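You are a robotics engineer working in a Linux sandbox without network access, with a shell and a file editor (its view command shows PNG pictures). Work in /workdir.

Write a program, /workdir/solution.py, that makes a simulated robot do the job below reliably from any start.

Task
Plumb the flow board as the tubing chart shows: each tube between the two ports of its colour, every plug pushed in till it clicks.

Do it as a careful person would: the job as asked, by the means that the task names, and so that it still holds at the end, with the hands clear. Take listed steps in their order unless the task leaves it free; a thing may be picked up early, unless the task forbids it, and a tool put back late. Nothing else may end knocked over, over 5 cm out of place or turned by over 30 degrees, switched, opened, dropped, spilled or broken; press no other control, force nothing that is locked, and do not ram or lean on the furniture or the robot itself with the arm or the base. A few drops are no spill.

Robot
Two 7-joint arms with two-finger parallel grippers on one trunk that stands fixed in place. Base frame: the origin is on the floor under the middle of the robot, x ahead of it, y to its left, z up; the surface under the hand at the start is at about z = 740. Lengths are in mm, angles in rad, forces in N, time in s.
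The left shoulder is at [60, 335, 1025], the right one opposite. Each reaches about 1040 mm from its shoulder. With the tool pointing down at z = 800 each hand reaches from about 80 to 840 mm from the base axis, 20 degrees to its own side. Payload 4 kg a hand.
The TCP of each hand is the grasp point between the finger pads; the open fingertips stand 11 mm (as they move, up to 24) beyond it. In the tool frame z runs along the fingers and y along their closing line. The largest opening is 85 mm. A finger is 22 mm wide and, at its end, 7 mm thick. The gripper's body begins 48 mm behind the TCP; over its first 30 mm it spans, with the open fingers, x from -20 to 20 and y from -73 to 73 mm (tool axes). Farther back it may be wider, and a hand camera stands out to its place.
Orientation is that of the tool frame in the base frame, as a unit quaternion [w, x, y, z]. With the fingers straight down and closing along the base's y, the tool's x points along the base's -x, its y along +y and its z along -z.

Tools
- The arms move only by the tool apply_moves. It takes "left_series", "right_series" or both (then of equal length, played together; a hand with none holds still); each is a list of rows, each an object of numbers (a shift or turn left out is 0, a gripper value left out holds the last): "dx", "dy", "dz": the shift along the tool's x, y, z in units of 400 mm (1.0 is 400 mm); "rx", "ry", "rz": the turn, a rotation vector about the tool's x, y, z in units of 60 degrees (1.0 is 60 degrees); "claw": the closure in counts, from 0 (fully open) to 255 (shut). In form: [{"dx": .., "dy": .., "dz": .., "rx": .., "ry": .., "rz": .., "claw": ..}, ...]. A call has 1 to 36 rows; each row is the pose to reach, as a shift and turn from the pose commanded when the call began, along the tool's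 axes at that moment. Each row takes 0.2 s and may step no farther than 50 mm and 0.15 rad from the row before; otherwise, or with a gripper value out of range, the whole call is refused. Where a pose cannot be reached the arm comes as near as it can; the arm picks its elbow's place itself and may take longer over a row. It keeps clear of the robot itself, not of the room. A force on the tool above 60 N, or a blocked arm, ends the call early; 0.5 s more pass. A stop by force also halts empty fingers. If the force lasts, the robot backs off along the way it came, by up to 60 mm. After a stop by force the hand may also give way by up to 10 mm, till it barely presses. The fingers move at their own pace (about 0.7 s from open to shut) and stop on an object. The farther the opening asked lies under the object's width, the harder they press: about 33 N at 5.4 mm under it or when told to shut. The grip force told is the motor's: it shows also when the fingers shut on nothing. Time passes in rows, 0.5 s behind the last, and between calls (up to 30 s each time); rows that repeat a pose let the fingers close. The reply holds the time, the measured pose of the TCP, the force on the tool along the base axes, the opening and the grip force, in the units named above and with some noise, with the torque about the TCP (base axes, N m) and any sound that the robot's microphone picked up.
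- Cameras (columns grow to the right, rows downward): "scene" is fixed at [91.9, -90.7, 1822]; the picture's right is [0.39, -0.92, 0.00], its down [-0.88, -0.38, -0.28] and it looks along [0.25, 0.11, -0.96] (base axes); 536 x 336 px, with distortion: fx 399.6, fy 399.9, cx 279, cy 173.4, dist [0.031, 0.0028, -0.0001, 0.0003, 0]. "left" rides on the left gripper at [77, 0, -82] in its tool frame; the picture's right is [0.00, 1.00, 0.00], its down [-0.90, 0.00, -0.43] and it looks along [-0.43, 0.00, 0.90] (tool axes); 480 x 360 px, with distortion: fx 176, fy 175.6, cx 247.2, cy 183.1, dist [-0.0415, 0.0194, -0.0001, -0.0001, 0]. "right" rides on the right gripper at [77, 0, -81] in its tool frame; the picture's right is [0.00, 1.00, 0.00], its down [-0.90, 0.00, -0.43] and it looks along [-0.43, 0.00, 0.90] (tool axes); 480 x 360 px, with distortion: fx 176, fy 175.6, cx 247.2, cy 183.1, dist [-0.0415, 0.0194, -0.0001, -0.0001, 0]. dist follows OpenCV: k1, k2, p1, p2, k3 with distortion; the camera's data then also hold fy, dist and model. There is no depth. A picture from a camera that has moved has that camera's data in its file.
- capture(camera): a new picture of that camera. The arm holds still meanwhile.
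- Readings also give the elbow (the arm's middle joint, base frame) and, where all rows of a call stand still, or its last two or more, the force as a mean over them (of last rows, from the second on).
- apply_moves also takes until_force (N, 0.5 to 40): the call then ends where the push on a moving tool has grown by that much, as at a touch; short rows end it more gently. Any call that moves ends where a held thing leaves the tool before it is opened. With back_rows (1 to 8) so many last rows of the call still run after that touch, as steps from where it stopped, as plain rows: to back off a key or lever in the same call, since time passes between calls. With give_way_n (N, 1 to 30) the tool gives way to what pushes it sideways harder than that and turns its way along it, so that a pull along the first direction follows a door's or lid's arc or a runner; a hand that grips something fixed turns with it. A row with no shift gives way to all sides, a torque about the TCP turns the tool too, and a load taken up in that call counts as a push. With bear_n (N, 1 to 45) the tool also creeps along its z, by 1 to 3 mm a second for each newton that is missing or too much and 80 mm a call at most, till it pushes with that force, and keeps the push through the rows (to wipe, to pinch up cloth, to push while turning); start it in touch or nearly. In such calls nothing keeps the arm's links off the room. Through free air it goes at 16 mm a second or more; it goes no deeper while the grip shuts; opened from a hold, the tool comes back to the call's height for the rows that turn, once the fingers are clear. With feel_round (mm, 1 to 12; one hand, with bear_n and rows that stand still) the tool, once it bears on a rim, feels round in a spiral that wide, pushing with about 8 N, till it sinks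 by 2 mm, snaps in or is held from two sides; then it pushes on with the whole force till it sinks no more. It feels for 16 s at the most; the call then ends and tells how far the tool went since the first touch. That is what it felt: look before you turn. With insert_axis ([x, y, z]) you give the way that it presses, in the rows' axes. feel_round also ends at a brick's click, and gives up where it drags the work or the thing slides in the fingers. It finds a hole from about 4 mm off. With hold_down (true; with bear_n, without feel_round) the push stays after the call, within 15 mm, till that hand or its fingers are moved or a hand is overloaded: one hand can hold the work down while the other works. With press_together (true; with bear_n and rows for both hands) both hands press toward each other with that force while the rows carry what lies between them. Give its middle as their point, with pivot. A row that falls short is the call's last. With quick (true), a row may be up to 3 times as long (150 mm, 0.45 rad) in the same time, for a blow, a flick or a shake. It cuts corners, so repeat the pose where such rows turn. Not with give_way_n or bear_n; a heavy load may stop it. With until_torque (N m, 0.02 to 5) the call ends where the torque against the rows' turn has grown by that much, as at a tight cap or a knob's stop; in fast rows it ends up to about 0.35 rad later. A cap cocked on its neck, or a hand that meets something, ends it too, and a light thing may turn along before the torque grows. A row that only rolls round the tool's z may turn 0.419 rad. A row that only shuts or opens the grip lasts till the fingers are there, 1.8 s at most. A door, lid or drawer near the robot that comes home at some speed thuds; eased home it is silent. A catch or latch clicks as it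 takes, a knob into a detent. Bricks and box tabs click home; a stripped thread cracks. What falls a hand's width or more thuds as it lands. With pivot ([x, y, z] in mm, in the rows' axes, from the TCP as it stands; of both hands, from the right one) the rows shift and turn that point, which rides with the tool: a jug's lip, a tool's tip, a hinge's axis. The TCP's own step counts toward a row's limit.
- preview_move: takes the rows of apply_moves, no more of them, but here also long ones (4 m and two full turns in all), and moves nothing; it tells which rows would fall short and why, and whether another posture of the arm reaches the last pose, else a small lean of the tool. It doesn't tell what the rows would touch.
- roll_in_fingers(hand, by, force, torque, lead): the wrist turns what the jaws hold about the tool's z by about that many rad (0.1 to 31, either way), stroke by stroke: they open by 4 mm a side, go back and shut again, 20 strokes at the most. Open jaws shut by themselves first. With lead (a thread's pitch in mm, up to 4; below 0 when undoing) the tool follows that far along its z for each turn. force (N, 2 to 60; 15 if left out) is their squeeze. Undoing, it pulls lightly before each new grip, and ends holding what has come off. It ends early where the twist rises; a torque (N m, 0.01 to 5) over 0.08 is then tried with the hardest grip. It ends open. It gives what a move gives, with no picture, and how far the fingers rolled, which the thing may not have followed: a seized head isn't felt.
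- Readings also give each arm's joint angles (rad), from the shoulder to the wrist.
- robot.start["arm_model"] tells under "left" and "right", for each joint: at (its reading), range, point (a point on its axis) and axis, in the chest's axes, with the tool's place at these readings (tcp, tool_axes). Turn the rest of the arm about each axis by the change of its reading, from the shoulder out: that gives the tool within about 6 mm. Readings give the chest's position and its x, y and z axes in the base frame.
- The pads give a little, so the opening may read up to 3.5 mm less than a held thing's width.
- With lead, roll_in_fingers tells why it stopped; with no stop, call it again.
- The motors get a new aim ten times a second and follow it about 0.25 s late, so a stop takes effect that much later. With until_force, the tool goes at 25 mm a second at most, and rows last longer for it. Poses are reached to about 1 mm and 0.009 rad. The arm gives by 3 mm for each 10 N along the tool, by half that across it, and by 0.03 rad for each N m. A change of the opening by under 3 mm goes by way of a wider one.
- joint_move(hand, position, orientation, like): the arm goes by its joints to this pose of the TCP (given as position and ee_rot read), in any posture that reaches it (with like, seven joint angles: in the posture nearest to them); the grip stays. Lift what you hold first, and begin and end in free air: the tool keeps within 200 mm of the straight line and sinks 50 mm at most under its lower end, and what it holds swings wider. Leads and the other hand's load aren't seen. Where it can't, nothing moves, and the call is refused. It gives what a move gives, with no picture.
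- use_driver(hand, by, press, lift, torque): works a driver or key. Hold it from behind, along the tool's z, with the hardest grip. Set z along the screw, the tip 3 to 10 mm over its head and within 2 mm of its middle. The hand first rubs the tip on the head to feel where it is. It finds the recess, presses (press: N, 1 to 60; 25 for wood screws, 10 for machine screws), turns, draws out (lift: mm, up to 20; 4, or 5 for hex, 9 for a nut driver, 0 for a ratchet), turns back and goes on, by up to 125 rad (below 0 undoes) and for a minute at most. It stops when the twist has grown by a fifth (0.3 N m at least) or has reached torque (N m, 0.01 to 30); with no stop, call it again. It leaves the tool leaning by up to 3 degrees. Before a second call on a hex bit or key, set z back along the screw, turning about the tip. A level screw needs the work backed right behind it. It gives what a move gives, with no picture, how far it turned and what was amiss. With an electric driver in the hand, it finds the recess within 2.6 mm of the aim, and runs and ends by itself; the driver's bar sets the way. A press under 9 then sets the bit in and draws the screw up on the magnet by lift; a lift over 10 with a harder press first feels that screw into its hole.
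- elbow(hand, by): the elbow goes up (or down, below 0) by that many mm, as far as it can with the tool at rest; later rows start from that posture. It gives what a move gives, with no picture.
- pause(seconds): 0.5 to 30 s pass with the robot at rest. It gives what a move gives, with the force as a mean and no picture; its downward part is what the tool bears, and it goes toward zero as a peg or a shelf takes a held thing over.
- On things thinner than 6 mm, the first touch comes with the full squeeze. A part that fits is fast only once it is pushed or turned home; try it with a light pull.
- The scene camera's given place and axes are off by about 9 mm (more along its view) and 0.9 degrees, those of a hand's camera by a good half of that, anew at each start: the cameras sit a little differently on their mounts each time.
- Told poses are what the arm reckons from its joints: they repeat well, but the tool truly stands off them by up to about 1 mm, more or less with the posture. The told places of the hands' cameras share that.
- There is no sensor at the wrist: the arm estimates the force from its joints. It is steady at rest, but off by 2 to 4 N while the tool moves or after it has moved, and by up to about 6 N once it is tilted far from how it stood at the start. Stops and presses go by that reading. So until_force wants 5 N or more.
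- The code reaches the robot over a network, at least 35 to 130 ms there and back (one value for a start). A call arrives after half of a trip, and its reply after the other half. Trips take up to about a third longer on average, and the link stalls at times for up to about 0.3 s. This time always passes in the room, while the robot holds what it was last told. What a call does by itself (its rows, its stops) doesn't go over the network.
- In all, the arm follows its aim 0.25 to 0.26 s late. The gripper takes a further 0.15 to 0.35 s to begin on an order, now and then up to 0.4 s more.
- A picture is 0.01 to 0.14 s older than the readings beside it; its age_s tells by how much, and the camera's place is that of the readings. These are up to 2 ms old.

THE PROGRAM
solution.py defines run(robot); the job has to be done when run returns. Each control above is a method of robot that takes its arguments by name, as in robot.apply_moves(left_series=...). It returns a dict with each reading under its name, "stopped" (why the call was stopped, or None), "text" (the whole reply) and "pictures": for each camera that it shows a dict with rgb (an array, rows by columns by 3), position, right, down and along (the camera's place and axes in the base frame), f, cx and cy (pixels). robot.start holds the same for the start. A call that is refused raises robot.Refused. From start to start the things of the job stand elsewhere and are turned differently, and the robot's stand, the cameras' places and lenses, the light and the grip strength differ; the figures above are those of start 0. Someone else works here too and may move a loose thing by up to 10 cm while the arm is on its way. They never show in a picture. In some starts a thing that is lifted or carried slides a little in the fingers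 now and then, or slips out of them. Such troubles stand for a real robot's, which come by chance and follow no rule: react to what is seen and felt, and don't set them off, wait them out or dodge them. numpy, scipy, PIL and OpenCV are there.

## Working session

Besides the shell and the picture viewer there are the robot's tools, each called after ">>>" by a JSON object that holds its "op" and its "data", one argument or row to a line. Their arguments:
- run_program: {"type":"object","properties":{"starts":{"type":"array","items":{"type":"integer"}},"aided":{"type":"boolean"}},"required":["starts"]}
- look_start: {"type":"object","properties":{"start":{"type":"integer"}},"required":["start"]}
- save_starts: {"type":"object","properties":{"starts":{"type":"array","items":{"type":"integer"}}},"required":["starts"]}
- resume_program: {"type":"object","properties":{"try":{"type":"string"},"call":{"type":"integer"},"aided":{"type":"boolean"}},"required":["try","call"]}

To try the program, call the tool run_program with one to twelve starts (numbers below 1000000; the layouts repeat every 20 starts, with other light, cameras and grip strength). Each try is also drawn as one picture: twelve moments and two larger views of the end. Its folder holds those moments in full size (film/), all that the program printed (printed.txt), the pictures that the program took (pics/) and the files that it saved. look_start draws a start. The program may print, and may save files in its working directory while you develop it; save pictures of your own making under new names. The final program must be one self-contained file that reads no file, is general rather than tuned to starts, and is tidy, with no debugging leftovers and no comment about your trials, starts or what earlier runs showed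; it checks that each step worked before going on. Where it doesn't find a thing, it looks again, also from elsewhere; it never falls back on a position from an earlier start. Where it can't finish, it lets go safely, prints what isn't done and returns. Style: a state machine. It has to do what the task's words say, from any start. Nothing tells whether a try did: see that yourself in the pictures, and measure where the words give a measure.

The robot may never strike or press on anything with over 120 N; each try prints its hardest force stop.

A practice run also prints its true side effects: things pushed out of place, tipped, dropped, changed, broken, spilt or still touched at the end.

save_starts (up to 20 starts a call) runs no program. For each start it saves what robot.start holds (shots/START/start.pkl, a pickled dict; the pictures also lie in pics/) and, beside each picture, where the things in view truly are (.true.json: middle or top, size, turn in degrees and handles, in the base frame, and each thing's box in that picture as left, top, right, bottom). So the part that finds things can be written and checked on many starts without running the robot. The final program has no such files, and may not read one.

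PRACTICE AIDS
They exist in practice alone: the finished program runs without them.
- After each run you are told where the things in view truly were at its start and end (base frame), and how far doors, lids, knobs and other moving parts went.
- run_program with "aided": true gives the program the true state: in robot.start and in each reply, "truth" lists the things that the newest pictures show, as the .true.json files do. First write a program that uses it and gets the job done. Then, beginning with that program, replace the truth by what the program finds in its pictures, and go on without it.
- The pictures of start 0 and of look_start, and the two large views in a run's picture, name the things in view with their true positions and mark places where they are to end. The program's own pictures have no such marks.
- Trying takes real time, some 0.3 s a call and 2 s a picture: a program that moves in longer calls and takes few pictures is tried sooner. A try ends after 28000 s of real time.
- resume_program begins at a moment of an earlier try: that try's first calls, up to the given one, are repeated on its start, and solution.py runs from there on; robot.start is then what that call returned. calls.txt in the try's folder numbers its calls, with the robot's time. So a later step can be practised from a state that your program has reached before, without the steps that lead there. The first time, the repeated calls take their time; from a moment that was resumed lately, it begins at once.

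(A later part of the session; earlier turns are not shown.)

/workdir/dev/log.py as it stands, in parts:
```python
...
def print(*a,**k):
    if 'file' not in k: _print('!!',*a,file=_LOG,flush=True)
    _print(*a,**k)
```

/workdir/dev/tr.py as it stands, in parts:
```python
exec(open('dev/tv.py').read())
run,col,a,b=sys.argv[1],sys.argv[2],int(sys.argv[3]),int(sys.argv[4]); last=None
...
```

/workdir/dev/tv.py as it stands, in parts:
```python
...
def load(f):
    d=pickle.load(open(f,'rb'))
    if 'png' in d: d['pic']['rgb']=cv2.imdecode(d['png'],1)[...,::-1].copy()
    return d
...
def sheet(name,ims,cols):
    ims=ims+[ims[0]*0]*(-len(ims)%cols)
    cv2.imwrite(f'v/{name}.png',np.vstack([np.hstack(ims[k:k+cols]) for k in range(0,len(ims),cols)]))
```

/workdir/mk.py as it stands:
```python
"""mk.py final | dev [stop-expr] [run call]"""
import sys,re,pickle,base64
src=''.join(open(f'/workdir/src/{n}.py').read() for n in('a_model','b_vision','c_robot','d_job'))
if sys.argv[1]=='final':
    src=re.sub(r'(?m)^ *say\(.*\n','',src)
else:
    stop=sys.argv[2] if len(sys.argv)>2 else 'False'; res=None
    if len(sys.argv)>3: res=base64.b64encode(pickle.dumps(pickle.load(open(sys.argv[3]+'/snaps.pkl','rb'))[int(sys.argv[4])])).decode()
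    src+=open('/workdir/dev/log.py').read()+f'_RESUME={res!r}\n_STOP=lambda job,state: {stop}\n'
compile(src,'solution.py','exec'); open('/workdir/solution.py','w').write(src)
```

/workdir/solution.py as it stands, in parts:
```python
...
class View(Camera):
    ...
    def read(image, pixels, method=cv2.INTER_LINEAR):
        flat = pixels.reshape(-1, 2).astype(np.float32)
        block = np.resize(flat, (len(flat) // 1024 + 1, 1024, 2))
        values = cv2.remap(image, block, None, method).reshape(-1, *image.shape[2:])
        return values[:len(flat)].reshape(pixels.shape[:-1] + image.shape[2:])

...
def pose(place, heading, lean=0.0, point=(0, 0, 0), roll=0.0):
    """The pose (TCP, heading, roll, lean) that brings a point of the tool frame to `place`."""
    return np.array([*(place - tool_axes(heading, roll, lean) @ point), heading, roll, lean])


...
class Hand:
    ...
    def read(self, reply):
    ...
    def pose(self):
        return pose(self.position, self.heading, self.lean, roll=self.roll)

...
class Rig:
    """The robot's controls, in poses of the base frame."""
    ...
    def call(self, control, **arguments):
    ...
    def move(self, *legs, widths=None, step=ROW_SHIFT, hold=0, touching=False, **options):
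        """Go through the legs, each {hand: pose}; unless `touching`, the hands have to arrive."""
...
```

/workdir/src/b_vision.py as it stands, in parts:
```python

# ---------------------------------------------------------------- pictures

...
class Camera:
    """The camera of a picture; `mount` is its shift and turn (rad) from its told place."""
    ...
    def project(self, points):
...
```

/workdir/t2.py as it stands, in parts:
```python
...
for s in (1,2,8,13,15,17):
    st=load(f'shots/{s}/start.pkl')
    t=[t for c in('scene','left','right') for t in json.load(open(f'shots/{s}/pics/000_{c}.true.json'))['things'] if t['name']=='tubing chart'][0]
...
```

```bash
cd /workdir && grep -E "^[0-9]+ t|^==" runs/022_start14/log.txt | awk '$1<216 || /^==/' | grep -E "\| L|^==" | sed -E 's/\| R.*//; s/F\[[^]]*\] //; s/ r[0-9]+ / /' | awk '/^==/{print $2,$3; next}{q=$0; sub(/.*q\[/,"",q); sub(/\].*/,"",q); split(q,a,", "); if (a[1]!=p1 || a[3]!=p3) print substr($0,1,140); p1=a[1]; p3=a[3]}' | head -90
```

```text
FIND_BOARD None
4 t1.9 moves | L [452.5, 83.9, 1070.2] h-180 r0 l0 w85.0 g0 q[0.3, 0.4, -0.5, 1.3, 0.2, 1.5, 2.4] 
CALIBRATE None
5 t10.6 joint_move | L [361.9, 226.5, 1070.1] h-0 r0 l0 w85.0 g0 q[0.3, 0.0, -0.0, 1.8, 0.0, 1.4, -0.3]  
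7 t21.2 moves | L [333.6, -64.6, 985.2] h0 r-0 l-0 w85.0 g0 q[0.8, 0.5, -0.2, 1.5, 0.1, 1.2, -1.1]  
9 t23.7 moves | L [343.5, -40.9, 915.7] h-50 r-0 l0 w85.0 g0 q[0.6, 0.5, -0.4, 1.6, 0.3, 1.0, -0.3]  
11 t27.1 moves | L [377.9, -52.4, 898.0] h35 r0 l25 w85.0 g0 q[0.5, 0.7, -0.2, 1.5, -0.3, 1.1, -1.1]  
13 t29.0 moves | L [368.6, -69.7, 888.2] h65 r-0 l25 w85.0 g0 q[0.6, 0.6, -0.1, 1.7, -0.5, 0.8, -1.5]  
15 t31.1 moves | L [360.3, -18.9, 888.9] h100 r-0 l25 w85.0 g0 q[0.7, 0.4, -0.0, 2.1, -0.7, 0.4, -1.8]  
17 t33.4 moves | L [350.6, -31.4, 854.4] h65 r0 l0 w85.0 g0 q[1.0, 0.6, 0.2, 1.7, -0.1, 0.8, -1.9]  
19 t36.6 moves | L [361.7, 226.3, 1071.6] h0 r0 l-0 w85.0 g0 q[0.5, 0.0, 0.2, 1.8, -0.0, 1.4, -0.3]  
READ_CHART None
33 t57.8 moves | L [431.3, -61.4, 1049.7] h0 r0 l-48 w85.0 g0 q[1.3, 0.4, 0.1, 1.8, 1.0, 0.9, -1.8]  
35 t60.4 moves | L [361.1, 228.1, 1070.6] h-0 r-0 l-0 w85.0 g0 q[0.6, 0.0, 0.3, 1.8, -0.0, 1.4, -0.3]  
CHOOSE_TUBE None
PICK_UP black
40 t72.1 moves | L [311.3, 183.8, 916.2] h70 r-0 l-0 w60.5 g0 q[0.8, 0.1, 0.3, 2.2, -0.1, 0.8, -1.7]  
43 t80.4 moves | L [322.1, 250.1, 829.3] h186 r0 l-41 w60.5 g0 q[0.7, 0.9, 0.9, 1.8, -0.6, 1.5, -2.7]  
44 t81.3 moves | L [324.8, 250.2, 819.7] h185 r-0 l-48 w60.5 g0 q[0.6, 1.0, 0.8, 1.7, -0.6, 1.6, -2.7]  
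49 t91.6 moves | L [356.6, 252.8, 1086.4] h130 r0 l-0 w13.7 g36 q[1.2, -0.1, 0.9, 1.8, 0.0, 1.4, -2.6]  
CATCH black
51 t95.6 moves | L [384.7, 99.1, 1262.7] h90 r0 l15 w13.7 g36 q[1.2, 0.3, 1.2, 1.0, -0.5, 2.0, -1.8]  
PLUG_IN black
67 t119.3 moves | L [351.3, -7.9, 1034.4] h71 r-0 l40 w13.7 g35 q[1.1, 0.4, 1.0, 1.8, -1.0, 1.4, -1.0] 
68 t122.7 moves | L [348.3, -14.5, 898.4] h70 r0 l42 w13.7 g36 q[1.0, 0.7, 0.9, 2.0, -1.3, 1.3, -0.6] 
PLUG_IN black
80 t138.4 moves | L [297.6, -84.5, 847.3] h70 r0 l42 w13.7 g36 q[1.1, 0.8, 0.8, 2.1, -1.5, 1.2, -0.6]  
82 t140.2 moves | L [298.5, -84.0, 825.8] h70 r0 l42 w13.7 g36 q[1.1, 0.8, 0.7, 2.1, -1.6, 1.2, -0.5] {'until_force': 12} 
91 t150.4 moves | L [320.2, 19.1, 966.8] h70 r-0 l42 w29.6 g0 q[1.1, 0.4, 1.0, 2.1, -1.1, 1.3, -0.7]  
CHOOSE_TUBE black
PICK_UP green
92 t153.3 moves | L [360.4, 228.5, 1069.0] h0 r-0 l0 w29.6 g0 q[1.2, 0.0, 0.9, 1.8, -0.0, 1.4, -0.3] 
93 t156.7 joint_move | L [360.5, 228.6, 1069.6] h0 r0 l-0 w29.6 g0 q[1.7, -0.0, 1.4, 1.8, 0.0, 1.4, -0.3]  
97 t162.5 moves | L [329.2, 365.2, 917.0] h70 r-0 l0 w60.5 g0 q[1.0, 0.2, 1.4, 2.3, -0.3, 0.9, -0.7]  
100 t169.2 moves | L [337.5, 367.9, 851.6] h200 r-0 l-28 w60.5 g0 q[0.6, 1.0, 1.4, 1.9, -0.7, 1.6, -2.3]  
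101 t170.5 moves | L [345.3, 371.4, 819.4] h200 r-0 l-48 w60.5 g0 q[0.4, 1.3, 1.2, 1.6, -0.7, 1.8, -2.4]  
106 t180.0 moves | L [374.1, 381.3, 1086.7] h130 r0 l0 w13.7 g36 q[1.3, 0.2, 1.8, 1.7, -0.2, 1.5, -1.7]  
CATCH green
109 t185.7 moves | L [384.4, 99.6, 1262.9] h90 r-0 l15 w13.7 g35 q[2.7, -0.3, 1.9, 1.0, 0.1, 1.8, -2.3]  
PLUG_IN green
130 t219.0 moves | L [424.1, -31.6, 898.4] h70 r-0 l42 w13.7 g35 q[2.8, -1.0, 2.0, 1.8, 0.2, 0.7, -1.8] 
PLUG_IN green
142 t235.5 moves | L [349.6, -129.9, 846.6] h70 r-0 l42 w13.7 g35 q[3.1, -1.1, 2.0, 1.9, 0.7, 0.4, -2.4]  
145 t238.2 moves | L [350.4, -130.8, 825.1] h70 r0 l42 w13.7 g36 q[3.1, -1.2, 1.9, 1.9, 0.9, 0.4, -2.6] {'until_force': 12} 
153 t246.9 moves | L [373.2, -28.3, 966.1] h70 r0 l42 w30.4 g0 q[2.7, -1.1, 1.5, 1.9, 0.7, 0.9, -2.5]  
CHOOSE_TUBE green
PICK_UP blue
154 t249.9 moves | L [360.2, 228.8, 1069.6] h0 r0 l-0 w30.4 g0 q[2.4, -0.8, 1.1, 1.8, 0.7, 1.8, -1.3] 
155 t251.8 joint_move | L [349.5, 238.9, 1098.3] h-0 r-2 l-3 w30.4 g0 q[2.2, -0.7, 1.0, 1.8, 0.7, 1.7, -1.2]  ['the left upper arm leant on 
156 t253.4 moves | L [360.9, 230.4, 1069.9] h0 r-0 l0 w85.0 g0 q[2.3, -0.8, 1.1, 1.8, 0.7, 1.7, -1.3] 
CATCH blue
171 t286.4 moves | L [430.5, 14.7, 1018.8] h55 r-0 l40 w85.0 g0 q[2.8, -1.0, 1.7, 1.5, 0.3, 1.3, -1.9]  ['hardest press of base, trunk or ar
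177 t292.8 moves | L [364.4, 27.2, 1018.2] h105 r0 l40 w85.0 g0 q[2.2, -0.4, 1.5, 2.2, 0.0, 0.4, -2.5]  ['hardest press of base, trunk or ar
179 t297.2 moves | L [381.4, -41.3, 982.8] h85 r3 l48 w45.2 g0 q[2.6, -0.8, 1.7, 2.0, 0.2, 0.5, -2.3]  ['hardest press of base, trunk or arm
PLUG_IN blue
184 t305.2 moves | L [417.8, 69.6, 1019.2] h72 r1 l41 w14.0 g36 q[2.5, -0.9, 1.6, 1.8, 0.3, 1.0, -2.0] 
185 t308.9 moves | L [422.5, 85.0, 898.3] h70 r0 l40 w14.0 g36 q[2.5, -1.1, 1.8, 1.9, 0.4, 0.8, -2.0] 
PLUG_IN blue
199 t329.6 moves | L [333.2, -20.8, 848.2] h70 r-0 l40 w14.0 g36 q[2.8, -1.0, 2.0, 2.1, 0.5, 0.4, -2.2]  ['the left upper arm leant on somet
201 t331.4 moves | L [332.3, -22.1, 826.1] h70 r-0 l40 w14.0 g36 q[2.9, -1.0, 2.1, 2.1, 0.5, 0.3, -2.2] {'until_force': 12} ['hardest press 
202 t332.4 moves | L [332.7, -21.9, 826.1] h70 r-0 l40 w14.0 g35 q[2.8, -1.0, 2.0, 2.1, 0.5, 0.3, -2.2] {'until_force': 12} ['hardest press 
203 t333.4 moves | L [332.9, -22.1, 822.6] h70 r-0 l40 w14.0 g36 q[2.9, -1.0, 2.1, 2.1, 0.5, 0.3, -2.2]  ['hardest press of base, trunk or a
212 t347.6 moves | L [344.4, 67.8, 965.0] h69 r-0 l41 w30.4 g0 q[2.4, -0.9, 1.7, 2.0, 0.2, 0.8, -1.9]  ['the left upper arm leant on somethi
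CHOOSE_TUBE blue
PICK_UP yellow
213 t350.8 moves | L [360.4, 229.0, 1069.8] h0 r-0 l0 w30.4 g0 q[2.3, -0.7, 1.2, 1.8, 0.6, 1.7, -1.2] 
214 t356.7 joint_move | L [360.7, 228.5, 1070.2] h-0 r-0 l-0 w30.4 g0 q[0.5, 0.0, 0.2, 1.8, -0.0, 1.4, -0.3]  ['hardest press of base, trunk
RECOVER yellow
CHOOSE_TUBE yellow
PICK_UP yellow
RECOVER yellow
CHOOSE_TUBE yellow
PICK_UP yellow
CATCH yellow
SWAP yellow
CATCH yellow
PLUG_IN yellow
PLUG_IN yellow
CHOOSE_TUBE yellow
PICK_UP red
CATCH red
PLUG_IN red
PLUG_IN red
CHOOSE_TUBE red
CHECK red
FINISH red
```

View /workdir/runs/022_start14/film.png

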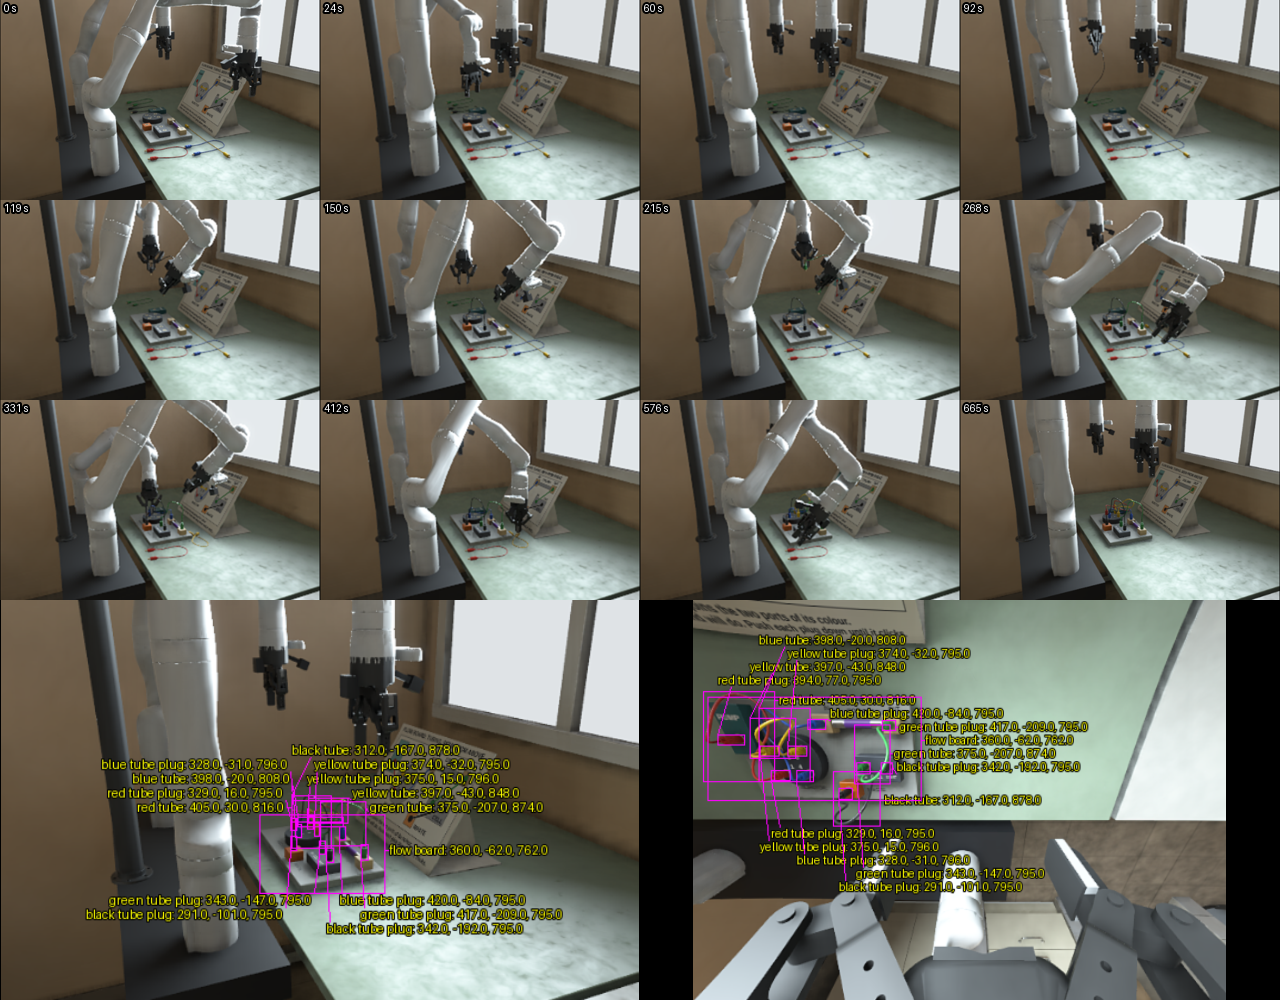

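```bash
cd /workdir && grep -E "leant" runs/022_start14/log.txt | sed -e 's/.*q\[/q[/' | cut -c1-500; grep -n "heard: pop\|heard: thud" runs/02[012]*/log.txt | cut -c1-130; python - <<'E'
import pickle,numpy as np
s=pickle.load(open('shots/0/start.pkl','rb')); 
for h in('left','right'):
    print(h,s['arm_model'][h])
E
```

```text
q[2.2, -0.7, 1.0, 1.8, 0.7, 1.7, -1.2]  ['the left upper arm leant on something, up to 39 N', 'hardest press of base, trunk or arm so far: 36 N', 'stops so far: 1', 'stopped (left hand): the arm was blocked (upper arm on something outside); the commanded pose is now the measured one']
q[0.1, -0.0, 0.2, 1.8, 0.0, 1.4, 0.1]  ['the left upper arm leant on something, up to 15 N', 'hardest press of base, trunk or arm so far: 36 N', 'stops so far: 1']
q[0.2, 0.7, 0.2, 1.9, -1.0, 1.1, -0.6]  ['the left upper arm leant on something, up to 20 N', 'hardest press of base, trunk or arm so far: 36 N', 'stops so far: 1']
q[0.2, 0.8, 0.2, 1.9, -1.0, 1.1, -0.5] {'until_force': 12} ['the left upper arm leant on something, up to 13 N', 'hardest press of base, trunk or arm so far: 36 N', 'stops so far: 1']
q[0.2, 0.8, 0.2, 1.9, -1.0, 1.1, -0.5] {'until_force': 12} ['the left upper arm leant on something, up to 12 N', 'hardest press of base, trunk or arm so far: 36 N', 'stops so far: 1']
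q[0.2, 0.8, 0.2, 1.9, -1.0, 1.1, -0.5]  ['the left upper arm leant on something, up to 12 N', 'hardest press of base, trunk or arm so far: 36 N', 'stops so far: 1']
q[0.2, 0.8, 0.2, 1.9, -1.0, 1.1, -0.5]  ['the left upper arm leant on something, up to 12 N', 'hardest press of base, trunk or arm so far: 36 N', 'stops so far: 1']
q[0.2, 0.8, 0.2, 1.9, -1.0, 1.1, -0.5]  ['the left upper arm leant on something, up to 10 N', 'hardest press of base, trunk or arm so far: 36 N', 'stops so far: 1']
q[0.2, 0.8, 0.2, 1.9, -1.0, 1.1, -0.5]  ['the left upper arm leant on something, up to 11 N', 'hardest press of base, trunk or arm so far: 36 N', 'stops so far: 1']
q[0.2, 0.8, 0.2, 1.9, -1.0, 1.1, -0.5]  ['the left upper arm leant on something, up to 12 N', 'hardest press of base, trunk or arm so far: 36 N', 'stops so far: 1']
q[0.2, 0.8, 0.2, 1.9, -1.0, 1.1, -0.4] {'bear_n': 12, 'feel_round': 5} ['the right tool went since the first touch: [0.7, -1.8, -6.9]', 'the left upper arm leant on something, up to 12 N', 'heard: snap', 'hardest press of base, trunk or arm so far: 36 N', 'stops so far: 1', 'stopped in row 4 (right hand): it sank and bears again, or is held from two sides; the commanded pose is now the measured one']
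q[0.2, 0.8, 0.2, 1.9, -1.0, 1.1, -0.4]  ['the left upper arm leant on something, up to 11 N', 'hardest press of base, trunk or arm so far: 36 N', 'stops so far: 1']
q[0.2, 0.8, 0.2, 1.9, -1.0, 1.1, -0.4]  ['the left upper arm leant on something, up to 9 N', 'hardest press of base, trunk or arm so far: 36 N', 'stops so far: 1']
q[0.0, 0.6, 0.3, 1.7, -0.8, 1.5, -0.6]  ['the left upper arm leant on something, up to 10 N', 'hardest press of base, trunk or arm so far: 36 N', 'stops so far: 1']
q[2.8, -1.0, 2.0, 2.1, 0.5, 0.4, -2.2]  ['the left upper arm leant on something, up to 9 N', 'hardest press of base, trunk or arm so far: 36 N', 'stops so far: 1']
q[2.4, -0.9, 1.7, 2.0, 0.2, 0.8, -1.9]  ['the left upper arm leant on something, up to 84 N', 'hardest press of base, trunk or arm so far: 84 N', 'stops so far: 2', 'stopped in row 7 (left hand): the arm was blocked (upper arm on something outside); the commanded pose is now the measured one']
runs/021_start0/log.txt:422:261 t424.9 r598 moves | R [407.0, -231.5, 923.2] h-176 r-0 l-30 F[-1, -2, -1] w0.0 g24 q[0.6, 0.7, 0.8
runs/021_start16/log.txt:199:125 t227.5 r276 moves | R [438.6, -248.0, 833.3] h-70 r0 l40 F[-1, 1, -2] w13.7 g33 q[-0.4, 0.8, -0.2
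runs/021_start2/log.txt:229:144 t260.2 r314 moves | R [417.9, -205.0, 833.9] h-70 r0 l40 F[2, 1, -2] w13.9 g28 q[-0.2, 0.7, -0.1, 
runs/022_start16/log.txt:200:125 t233.2 r261 moves | R [438.5, -247.3, 833.1] h-70 r0 l40 F[-2, 1, -2] w13.9 g33 q[-0.4, 0.8, -0.2
runs/022_start3/log.txt:87:58 t105.1 r109 moves | L [334.0, 216.6, 1001.5] h90 r0 l-0 F[0, 1, 2] w13.6 g35 q[1.2, 0.0, 0.9, 2.0, -
left {'at': [0.06528, 0.28571, -0.51103, 1.45438, 0.14032, 1.43815, 2.56459], 'range': [[-3.05433, 3.05433], [-2.19911, 2.19911], [-3.05433, 3.05433], [0.03491, 2.53073], [-3.05433, 3.05433], [-2.04204, 2.04204], [-3.05433, 3.05433]], 'point': [[60.0, 330.0, -128.4], [60.4, 335.4, 0.0], [120.0, 337.9, 201.8], [175.8, 328.6, 404.6], [345.5, 210.5, 377.8], [433.4, 153.0, 363.7], [433.3, 153.1, 196.3]], 'axis': [[0.0, 0.0, -1.0], [0.0653, 0.9979, 0.0], [0.2813, -0.0184, 0.9594], [0.5251, 0.8398, -0.1379], [0.8305, -0.5411, -0.1327], [0.546, 0.8378, 0.0008], [0.0, 0.001, -1.0]], 'slides': [False, False, False, False, False, False, False], 'tcp': [433.3, 153.2, 54.2], 'tool_axes': [[-1.0, 0.0006, 0.0], [0.0006, 1.0, 0.001], [0.0, 0.001, -1.0]]}
right {'at': [-0.11362, 0.33214, -0.76812, 1.48528, 0.23143, 1.41651, 2.47976], 'range': [[-3.05433, 3.05433], [-2.19911, 2.19911], [-3.05433, 3.05433], [0.03491, 2.53073], [-3.05433, 3.05433], [-2.04204, 2.04204], [-3.05433, 3.05433]], 'point': [[60.0, -330.0, -128.4], [59.4, -335.3, 0.0], [126.8, -349.5, 198.9], [191.3, -352.2, 399.2], [350.1, -220.5, 368.8], [432.6, -156.0, 352.6], [432.6, -155.8, 185.1]], 'axis': [[0.0, 0.0, 1.0], [0.1134, 0.9935, 0.0], [-0.324, 0.037, -0.9453], [-0.5709, 0.7891, 0.2265], [-0.7793, -0.6077, 0.1529], [-0.615, 0.7886, -0.0002], [-0.0007, -0.0003, 1.0]], 'slides': [False, False, False, False, False, False, False], 'tcp':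 [432.7, -155.8, 43.1], 'tool_axes': [[-1.0, -0.0005, -0.0007], [-0.0005, 1.0, 0.0003], [0.0007, 0.0003, -1.0]]}
```

```bash
cd /workdir && cat > /tmp/x.py <<'E'
src=''.join(open(f'/workdir/src/{n}.py').read() for n in('a_model','b_vision','c_robot'))
src+='''
def say(*a): pass
def run(robot):
    rig=Rig(robot); L=rig.hands[0]
    def show(t,r=None): print(t,r and r['time'],L.position,np.round(L.joints,2),r and r.get('left_elbow'),r and [x for x in r['text'].split('\\n') if not x.startswith(('left_','right_','chest','time'))])
    show('start')
    for k in range(2): show('elbow',rig.call('elbow',hand='left',by=200))
    rig.move({L:pose(np.array([384,99.,1262]),90,15)}); show('hang')
    for k in range(2): show('elbow',rig.call('elbow',hand='left',by=200))
    rig.move({L:pose(np.array([374,381.,1087]),190,0)}); show('turned')
    rig.move({L:pose(np.array([480,300.,1087]),0,0)}); show('home')
    for k in range(2): show('elbow',rig.call('elbow',hand='left',by=200))
'''
open('/workdir/solution.py','w').write(src)
E
python /tmp/x.py; sed -n 105,108p runs/022_start14/calls.txt | cut -c1-100
```

```text
105 175.7 s apply_moves
106 180.0 s apply_moves
107 180.1 s capture
108 180.9 s joint_move
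```

>>> {"op": "resume_program", "data": {
  "try": "runs/022_start14",
  "call": 107,
  "aided": true
}}

```text
start 14: the program ran to its end; ended at 201 s after 10 calls; force stops 0; side effects: flow green tube a is still touched; picture: runs/023_start14/film.png
truly, at the start (base frame, mm): red tube middle [329.0, -314.0, 742.0]; red tube plug middle [243.0, -271.0, 747.0], turned 83.0 degrees; red tube plug middle [235.0, -336.0, 747.0], turned 83.0 degrees; yellow tube middle [498.0, -268.0, 743.0]; yellow tube plug middle [491.0, -110.0, 747.0], turned -3.0 degrees; yellow tube plug middle [504.0, -426.0, 747.0], turned -89.0 degrees; blue tube middle [491.0, -329.0, 744.0]; blue tube plug middle [397.0, -304.0, 747.0], turned -92.0 degrees; blue tube plug middle [402.0, -370.0, 747.0], turned -72.0 degrees; green tube middle [425.0, 362.0, 743.0]; green tube plug middle [328.0, 365.0, 747.0], turned 106.0 degrees; green tube plug middle [348.0, 302.0, 747.0], turned 106.0 degrees; black tube middle [400.0, 224.0, 743.0]; black tube plug middle [306.0, 249.0, 747.0], turned 93.0 degrees; black tube plug middle [311.0, 183.0, 747.0], turned 93.0 degrees; tubing chart middle [646.0, -66.0, 873.0], turned -92.0 degrees
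truly, at the end (base frame, mm): red tube middle [329.0, -314.0, 742.0]; red tube plug middle [243.0, -271.0, 747.0], turned 83.0 degrees; red tube plug middle [235.0, -336.0, 747.0], turned 83.0 degrees; yellow tube middle [498.0, -268.0, 743.0]; yellow tube plug middle [491.0, -110.0, 747.0], turned -3.0 degrees; yellow tube plug middle [504.0, -426.0, 747.0], turned -89.0 degrees; blue tube middle [491.0, -329.0, 744.0]; blue tube plug middle [397.0, -304.0, 747.0], turned -92.0 degrees; blue tube plug middle [402.0, -370.0, 747.0], turned -72.0 degrees; green tube middle [431.0, 290.0, 955.0]; green tube plug middle [478.0, 299.0, 1063.0], turned 0.0 degrees; green tube plug middle [426.0, 299.0, 786.0], turned 172.0 degrees; black tube middle [313.0, -167.0, 878.0]; black tube plug middle [292.0, -101.0, 795.0], turned 71.0 degrees; black tube plug middle [342.0, -192.0, 795.0], turned -86.0 degrees; flow board middle [360.0, -62.0, 762.0], turned -91.0 degrees
start None [ 374.2  381.2 1086.4] [ 1.3   0.25  1.8   1.74 -0.24  1.46 -1.73] None None
elbow 181.2 [ 374.1  381.1 1086.2] [ 1.37  0.17  1.78  1.74 -0.17  1.44 -1.83] [88.1, 257.1, 1437.9] ['left hand out of reach, approached as far as the arm can: row 1']
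elbow 182.3 [ 374.2  381.1 1086.2] [ 1.52  0.06  1.81  1.74 -0.07  1.42 -1.97] [75.3, 297.0, 1443.8] ['left hand out of reach, approached as far as the arm can: row 1']
hang None [ 382.8   98.1 1262.2] [ 1.32  0.29  1.38  1.04 -0.6   1.98 -1.78] None None
elbow 185.7 [ 383.1   98.8 1261.9] [ 1.26  0.24  1.22  1.04 -0.52  1.94 -1.84] [101.1, 231.0, 1432.1] ['left hand out of reach, approached as far as the arm can: row 1']
elbow 187.2 [ 383.3   99.  1262.4] [ 1.03  0.18  0.82  1.03 -0.4   1.89 -1.95] [107.1, 265.0, 1437.9] ['left hand out of reach, approached as far as the arm can: row 1']
turned None [ 374.1  380.  1084.8] [ 1.2   0.39  1.87  1.74 -0.38  1.52 -2.6 ] None None
home None [ 479.8  300.  1087.3] [ 0.62  0.3   0.78  1.44 -0.22  1.48  0.15] None None
elbow 199.7 [ 479.9  299.7 1087.4] [ 0.4   0.27  0.46  1.44 -0.12  1.47  0.05] [167.0, 290.9, 1430.1] ['left hand out of reach, approached as far as the arm can: row 1']
elbow 200.5 [ 479.8  299.7 1087.3] [ 0.4   0.27  0.46  1.44 -0.12  1.47  0.05] [167.0, 290.9, 1430.1] ['left hand out of reach, approached as far as the arm can: row 1']
```

```bash
cd /workdir && python mk.py final && python - <<'E'
import glob,re,numpy as np
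R=[]
for f in sorted(glob.glob('runs/02[012]*/log.txt')):
    last={}
    for l in open(f):
        for m in re.finditer(r'\| ([LR]) (\[[^\]]*\]) h(\S+) .*?q(\[[^\]]*\])',l):
            p=np.array(eval(m.group(2))); q=eval(m.group(4)); s=1 if m.group(1)=='L' else -1
            if 'joint_move' in l and s in last: R.append((np.hypot(p[0]-60,p[1]-335*s),last[s][2],q[2],q[1],float(m.group(3))))
            last[s]=q
R=np.array(R)
for lo,hi in((0,290),(290,310),(310,330),(330,350),(350,380),(380,410),(410,600)):
    x=R[(R[:,0]>=lo)&(R[:,0]<hi)]
    if len(x): print(lo,hi,len(x),'before max',np.abs(x[:,1]).max(),'after',np.percentile(np.abs(x[:,2]),[50,90,100]),'q2',x[:,3].min(),x[:,3].max())
E
```

```text
0 290 30 before max 2.2 after [0.15 0.21 1.  ] q2 -0.4 -0.0
290 310 32 before max 1.4 after [0.35 0.6  1.  ] q2 -0.7 -0.0
310 330 71 before max 2.5 after [0.5 1.  1.8] q2 -0.1 0.3
330 350 19 before max 1.3 after [0.2 0.3 0.3] q2 0.1 0.1
350 380 7 before max 1.4 after [0.2  1.48 1.6 ] q2 0.1 0.4
380 410 13 before max 1.5 after [0.   0.18 1.4 ] q2 0.2 0.4
410 600 16 before max 1.4 after [0.   0.45 1.  ] q2 0.2 0.6
```

```bash
cd /workdir && cat > dev/elb.py <<'E'
import glob,re,sys,numpy as np
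for f in sorted(sum((glob.glob(f'runs/{n}_*/log.txt') for n in sys.argv[1:]),[])):
    out={}
    for l in open(f):
        for m in re.finditer(r'\| ([LR]) (\[[^\]]*\]) h(\S+) r(\S+) l(\S+) .*?q(\[[^\]]*\])',l):
            p=np.array(eval(m.group(2))); q=eval(m.group(6)); s=1 if m.group(1)=='L' else -1; h,le=np.radians([float(m.group(3)),float(m.group(5))])
            out.setdefault(m.group(1),[]).append((335-420*np.sin(q[1])*np.sin(q[0]),s*(p[1]+310*np.sin(le)*np.sin(h)),abs(q[2]),-q[1],-q[5],abs(q[6]),int(l.split()[0])))
    print(f[5:-8],*['%s elbow %.0f..%.0f wrist %.0f q3 %.1f@%d q2 %.1f q6 %.1f@%d q7 %.1f |'%(k,v[:,0].min(),v[:,0].max(),v[:,1].max(),v[:,2].max(),v[v[:,2].argmax(),6],-v[:,3].max(),-v[:,4].max(),v[v[:,4].argmax(),6],v[:,5].max()) for k,v in((k,np.array(v)) for k,v in out.items())])
E
python dev/elb.py 021 022
```

```text
021_start0 L elbow 99..413 wrist 479 q3 1.2@34 q2 -0.2 q6 0.4@15 q7 2.8 | R elbow 66..365 wrist 386 q3 0.9@154 q2 -0.1 q6 0.3@29 q7 3.1 |
021_start1 L elbow 141..413 wrist 442 q3 0.9@116 q2 0.0 q6 0.4@46 q7 2.5 | R elbow 166..587 wrist 446 q3 1.4@219 q2 -0.0 q6 0.5@28 q7 3.0 |
021_start11 L elbow 77..368 wrist 439 q3 1.3@104 q2 -0.1 q6 0.4@15 q7 2.8 | R elbow 54..488 wrist 460 q3 1.4@4 q2 -0.0 q6 0.4@28 q7 2.7 |
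021_start14 L elbow 81..452 wrist 387 q3 0.8@52 q2 -0.4 q6 0.4@15 q7 2.9 | R elbow 219..725 wrist 532 q3 1.7@277 q2 -0.3 q6 0.2@408 q7 2.7 |
021_start16 L elbow 54..415 wrist 397 q3 0.7@48 q2 -0.3 q6 0.5@308 q7 3.0 | R elbow 1..479 wrist 763 q3 1.5@4 q2 0.2 q6 0.1@372 q7 3.1 |
021_start2 L elbow 99..335 wrist 441 q3 1.0@48 q2 0.2 q6 0.6@15 q7 2.9 | R elbow 124..449 wrist 600 q3 1.1@4 q2 0.1 q6 0.5@369 q7 2.8 |
021_start3 L elbow 81..335 wrist 330 q3 1.0@101 q2 -0.0 q6 0.4@15 q7 3.0 | R elbow 156..569 wrist 555 q3 1.7@235 q2 -0.7 q6 -2.1@211 q7 3.1 |
021_start4 L elbow 165..405 wrist 432 q3 0.9@4 q2 -0.3 q6 0.3@98 q7 2.6 | R elbow 66..469 wrist 443 q3 1.4@4 q2 0.0 q6 0.4@28 q7 2.9 |
021_start6 L elbow -51..512 wrist 463 q3 2.7@313 q2 -0.6 q6 0.3@377 q7 2.9 | R elbow 20..490 wrist 452 q3 1.3@358 q2 -0.4 q6 0.4@28 q7 3.1 |
021_start7 L elbow 141..382 wrist 434 q3 0.9@101 q2 0.1 q6 0.5@15 q7 2.8 | R elbow 165..605 wrist 447 q3 1.4@4 q2 0.1 q6 0.5@28 q7 2.9 |
021_start8 L elbow 99..405 wrist 432 q3 0.9@51 q2 -0.3 q6 0.4@15 q7 2.8 | R elbow 45..449 wrist 479 q3 2.2@240 q2 -0.1 q6 -2.1@234 q7 3.1 |
021_start9 L elbow 119..395 wrist 433 q3 1.0@4 q2 0.0 q6 0.4@15 q7 2.7 | R elbow 124..399 wrist 437 q3 0.9@4 q2 0.0 q6 0.4@28 q7 2.9 |
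022_start10 L elbow 119..335 wrist 384 q3 1.0@101 q2 0.1 q6 0.6@15 q7 2.9 | R elbow 83..488 wrist 504 q3 1.4@4 q2 0.2 q6 0.6@28 q7 2.9 |
022_start13 L elbow 119..375 wrist 464 q3 1.1@43 q2 -0.2 q6 0.3@428 q7 3.0 | R elbow 123..449 wrist 447 q3 2.5@408 q2 -0.9 q6 0.4@28 q7 2.9 |
022_start14 L elbow 66..560 wrist 450 q3 2.1@201 q2 -1.2 q6 0.3@201 q7 2.7 | R elbow 141..609 wrist 500 q3 2.1@362 q2 -1.0 q6 0.3@362 q7 2.7 |
022_start15 L elbow 161..395 wrist 478 q3 1.7@34 q2 -0.3 q6 0.4@15 q7 2.9 | R elbow 66..547 wrist 438 q3 2.0@156 q2 -1.4 q6 0.3@29 q7 2.7 |
022_start16 L elbow 54..319 wrist 393 q3 1.0@180 q2 0.1 q6 0.6@15 q7 2.9 | R elbow 147..479 wrist 626 q3 1.5@4 q2 0.1 q6 0.5@353 q7 2.5 |
022_start17 L elbow 205..375 wrist 500 q3 0.8@4 q2 0.1 q6 0.5@15 q7 2.9 | R elbow 28..375 wrist 397 q3 0.9@4 q2 -0.0 q6 0.5@28 q7 2.7 |
022_start18 L elbow 77..359 wrist 444 q3 1.6@51 q2 0.0 q6 0.5@15 q7 2.9 | R elbow 66..449 wrist 441 q3 1.2@4 q2 0.1 q6 0.4@259 q7 2.8 |
022_start19 L elbow 177..360 wrist 487 q3 0.8@100 q2 0.1 q6 0.6@33 q7 2.8 | R elbow 28..360 wrist 395 q3 0.8@4 q2 0.1 q6 0.6@28 q7 2.9 |
022_start25 L elbow 177..362 wrist 492 q3 0.9@114 q2 0.1 q6 0.5@33 q7 3.1 | R elbow 107..432 wrist 431 q3 1.2@4 q2 0.1 q6 0.7@28 q7 3.0 |
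022_start3 L elbow 28..335 wrist 362 q3 1.4@151 q2 -0.0 q6 0.3@76 q7 2.8 | R elbow 255..652 wrist 551 q3 1.4@4 q2 -0.7 q6 0.5@28 q7 2.8 |
022_start32 L elbow 177..405 wrist 467 q3 0.7@4 q2 0.2 q6 0.5@33 q7 2.7 | R elbow 141..529 wrist 397 q3 0.9@227 q2 0.1 q6 0.3@227 q7 2.9 |
022_start6 L elbow 58..372 wrist 432 q3 1.3@106 q2 -0.1 q6 0.4@15 q7 2.9 | R elbow -30..395 wrist 448 q3 1.4@159 q2 -0.0 q6 0.4@28 q7 2.9 |
```

```bash
cd /workdir && cat > /tmp/t.py <<'E'
exec(open('dev/tv.py').read())
ims=[]
for s in range(20):
    d=pickle.load(open(f'shots/{s}/start.pkl','rb')); c=Camera(d['pictures']['scene']); im=d['pictures']['scene']['rgb'][...,::-1].copy()
    for y in(600,-600):
        cv2.polylines(im,[np.rint(c.project(np.array([[x,y,740.] for x in range(100,900,50)]))).astype(np.int32)],False,(0,0,255),1)
    cv2.putText(im,str(s),(5,25),0,0.9,(0,255,255),2); ims.append(cv2.resize(im,(322,202),interpolation=cv2.INTER_AREA))
sheet('a',ims,5)
E
python /tmp/t.py
```

```text
(no output)
```

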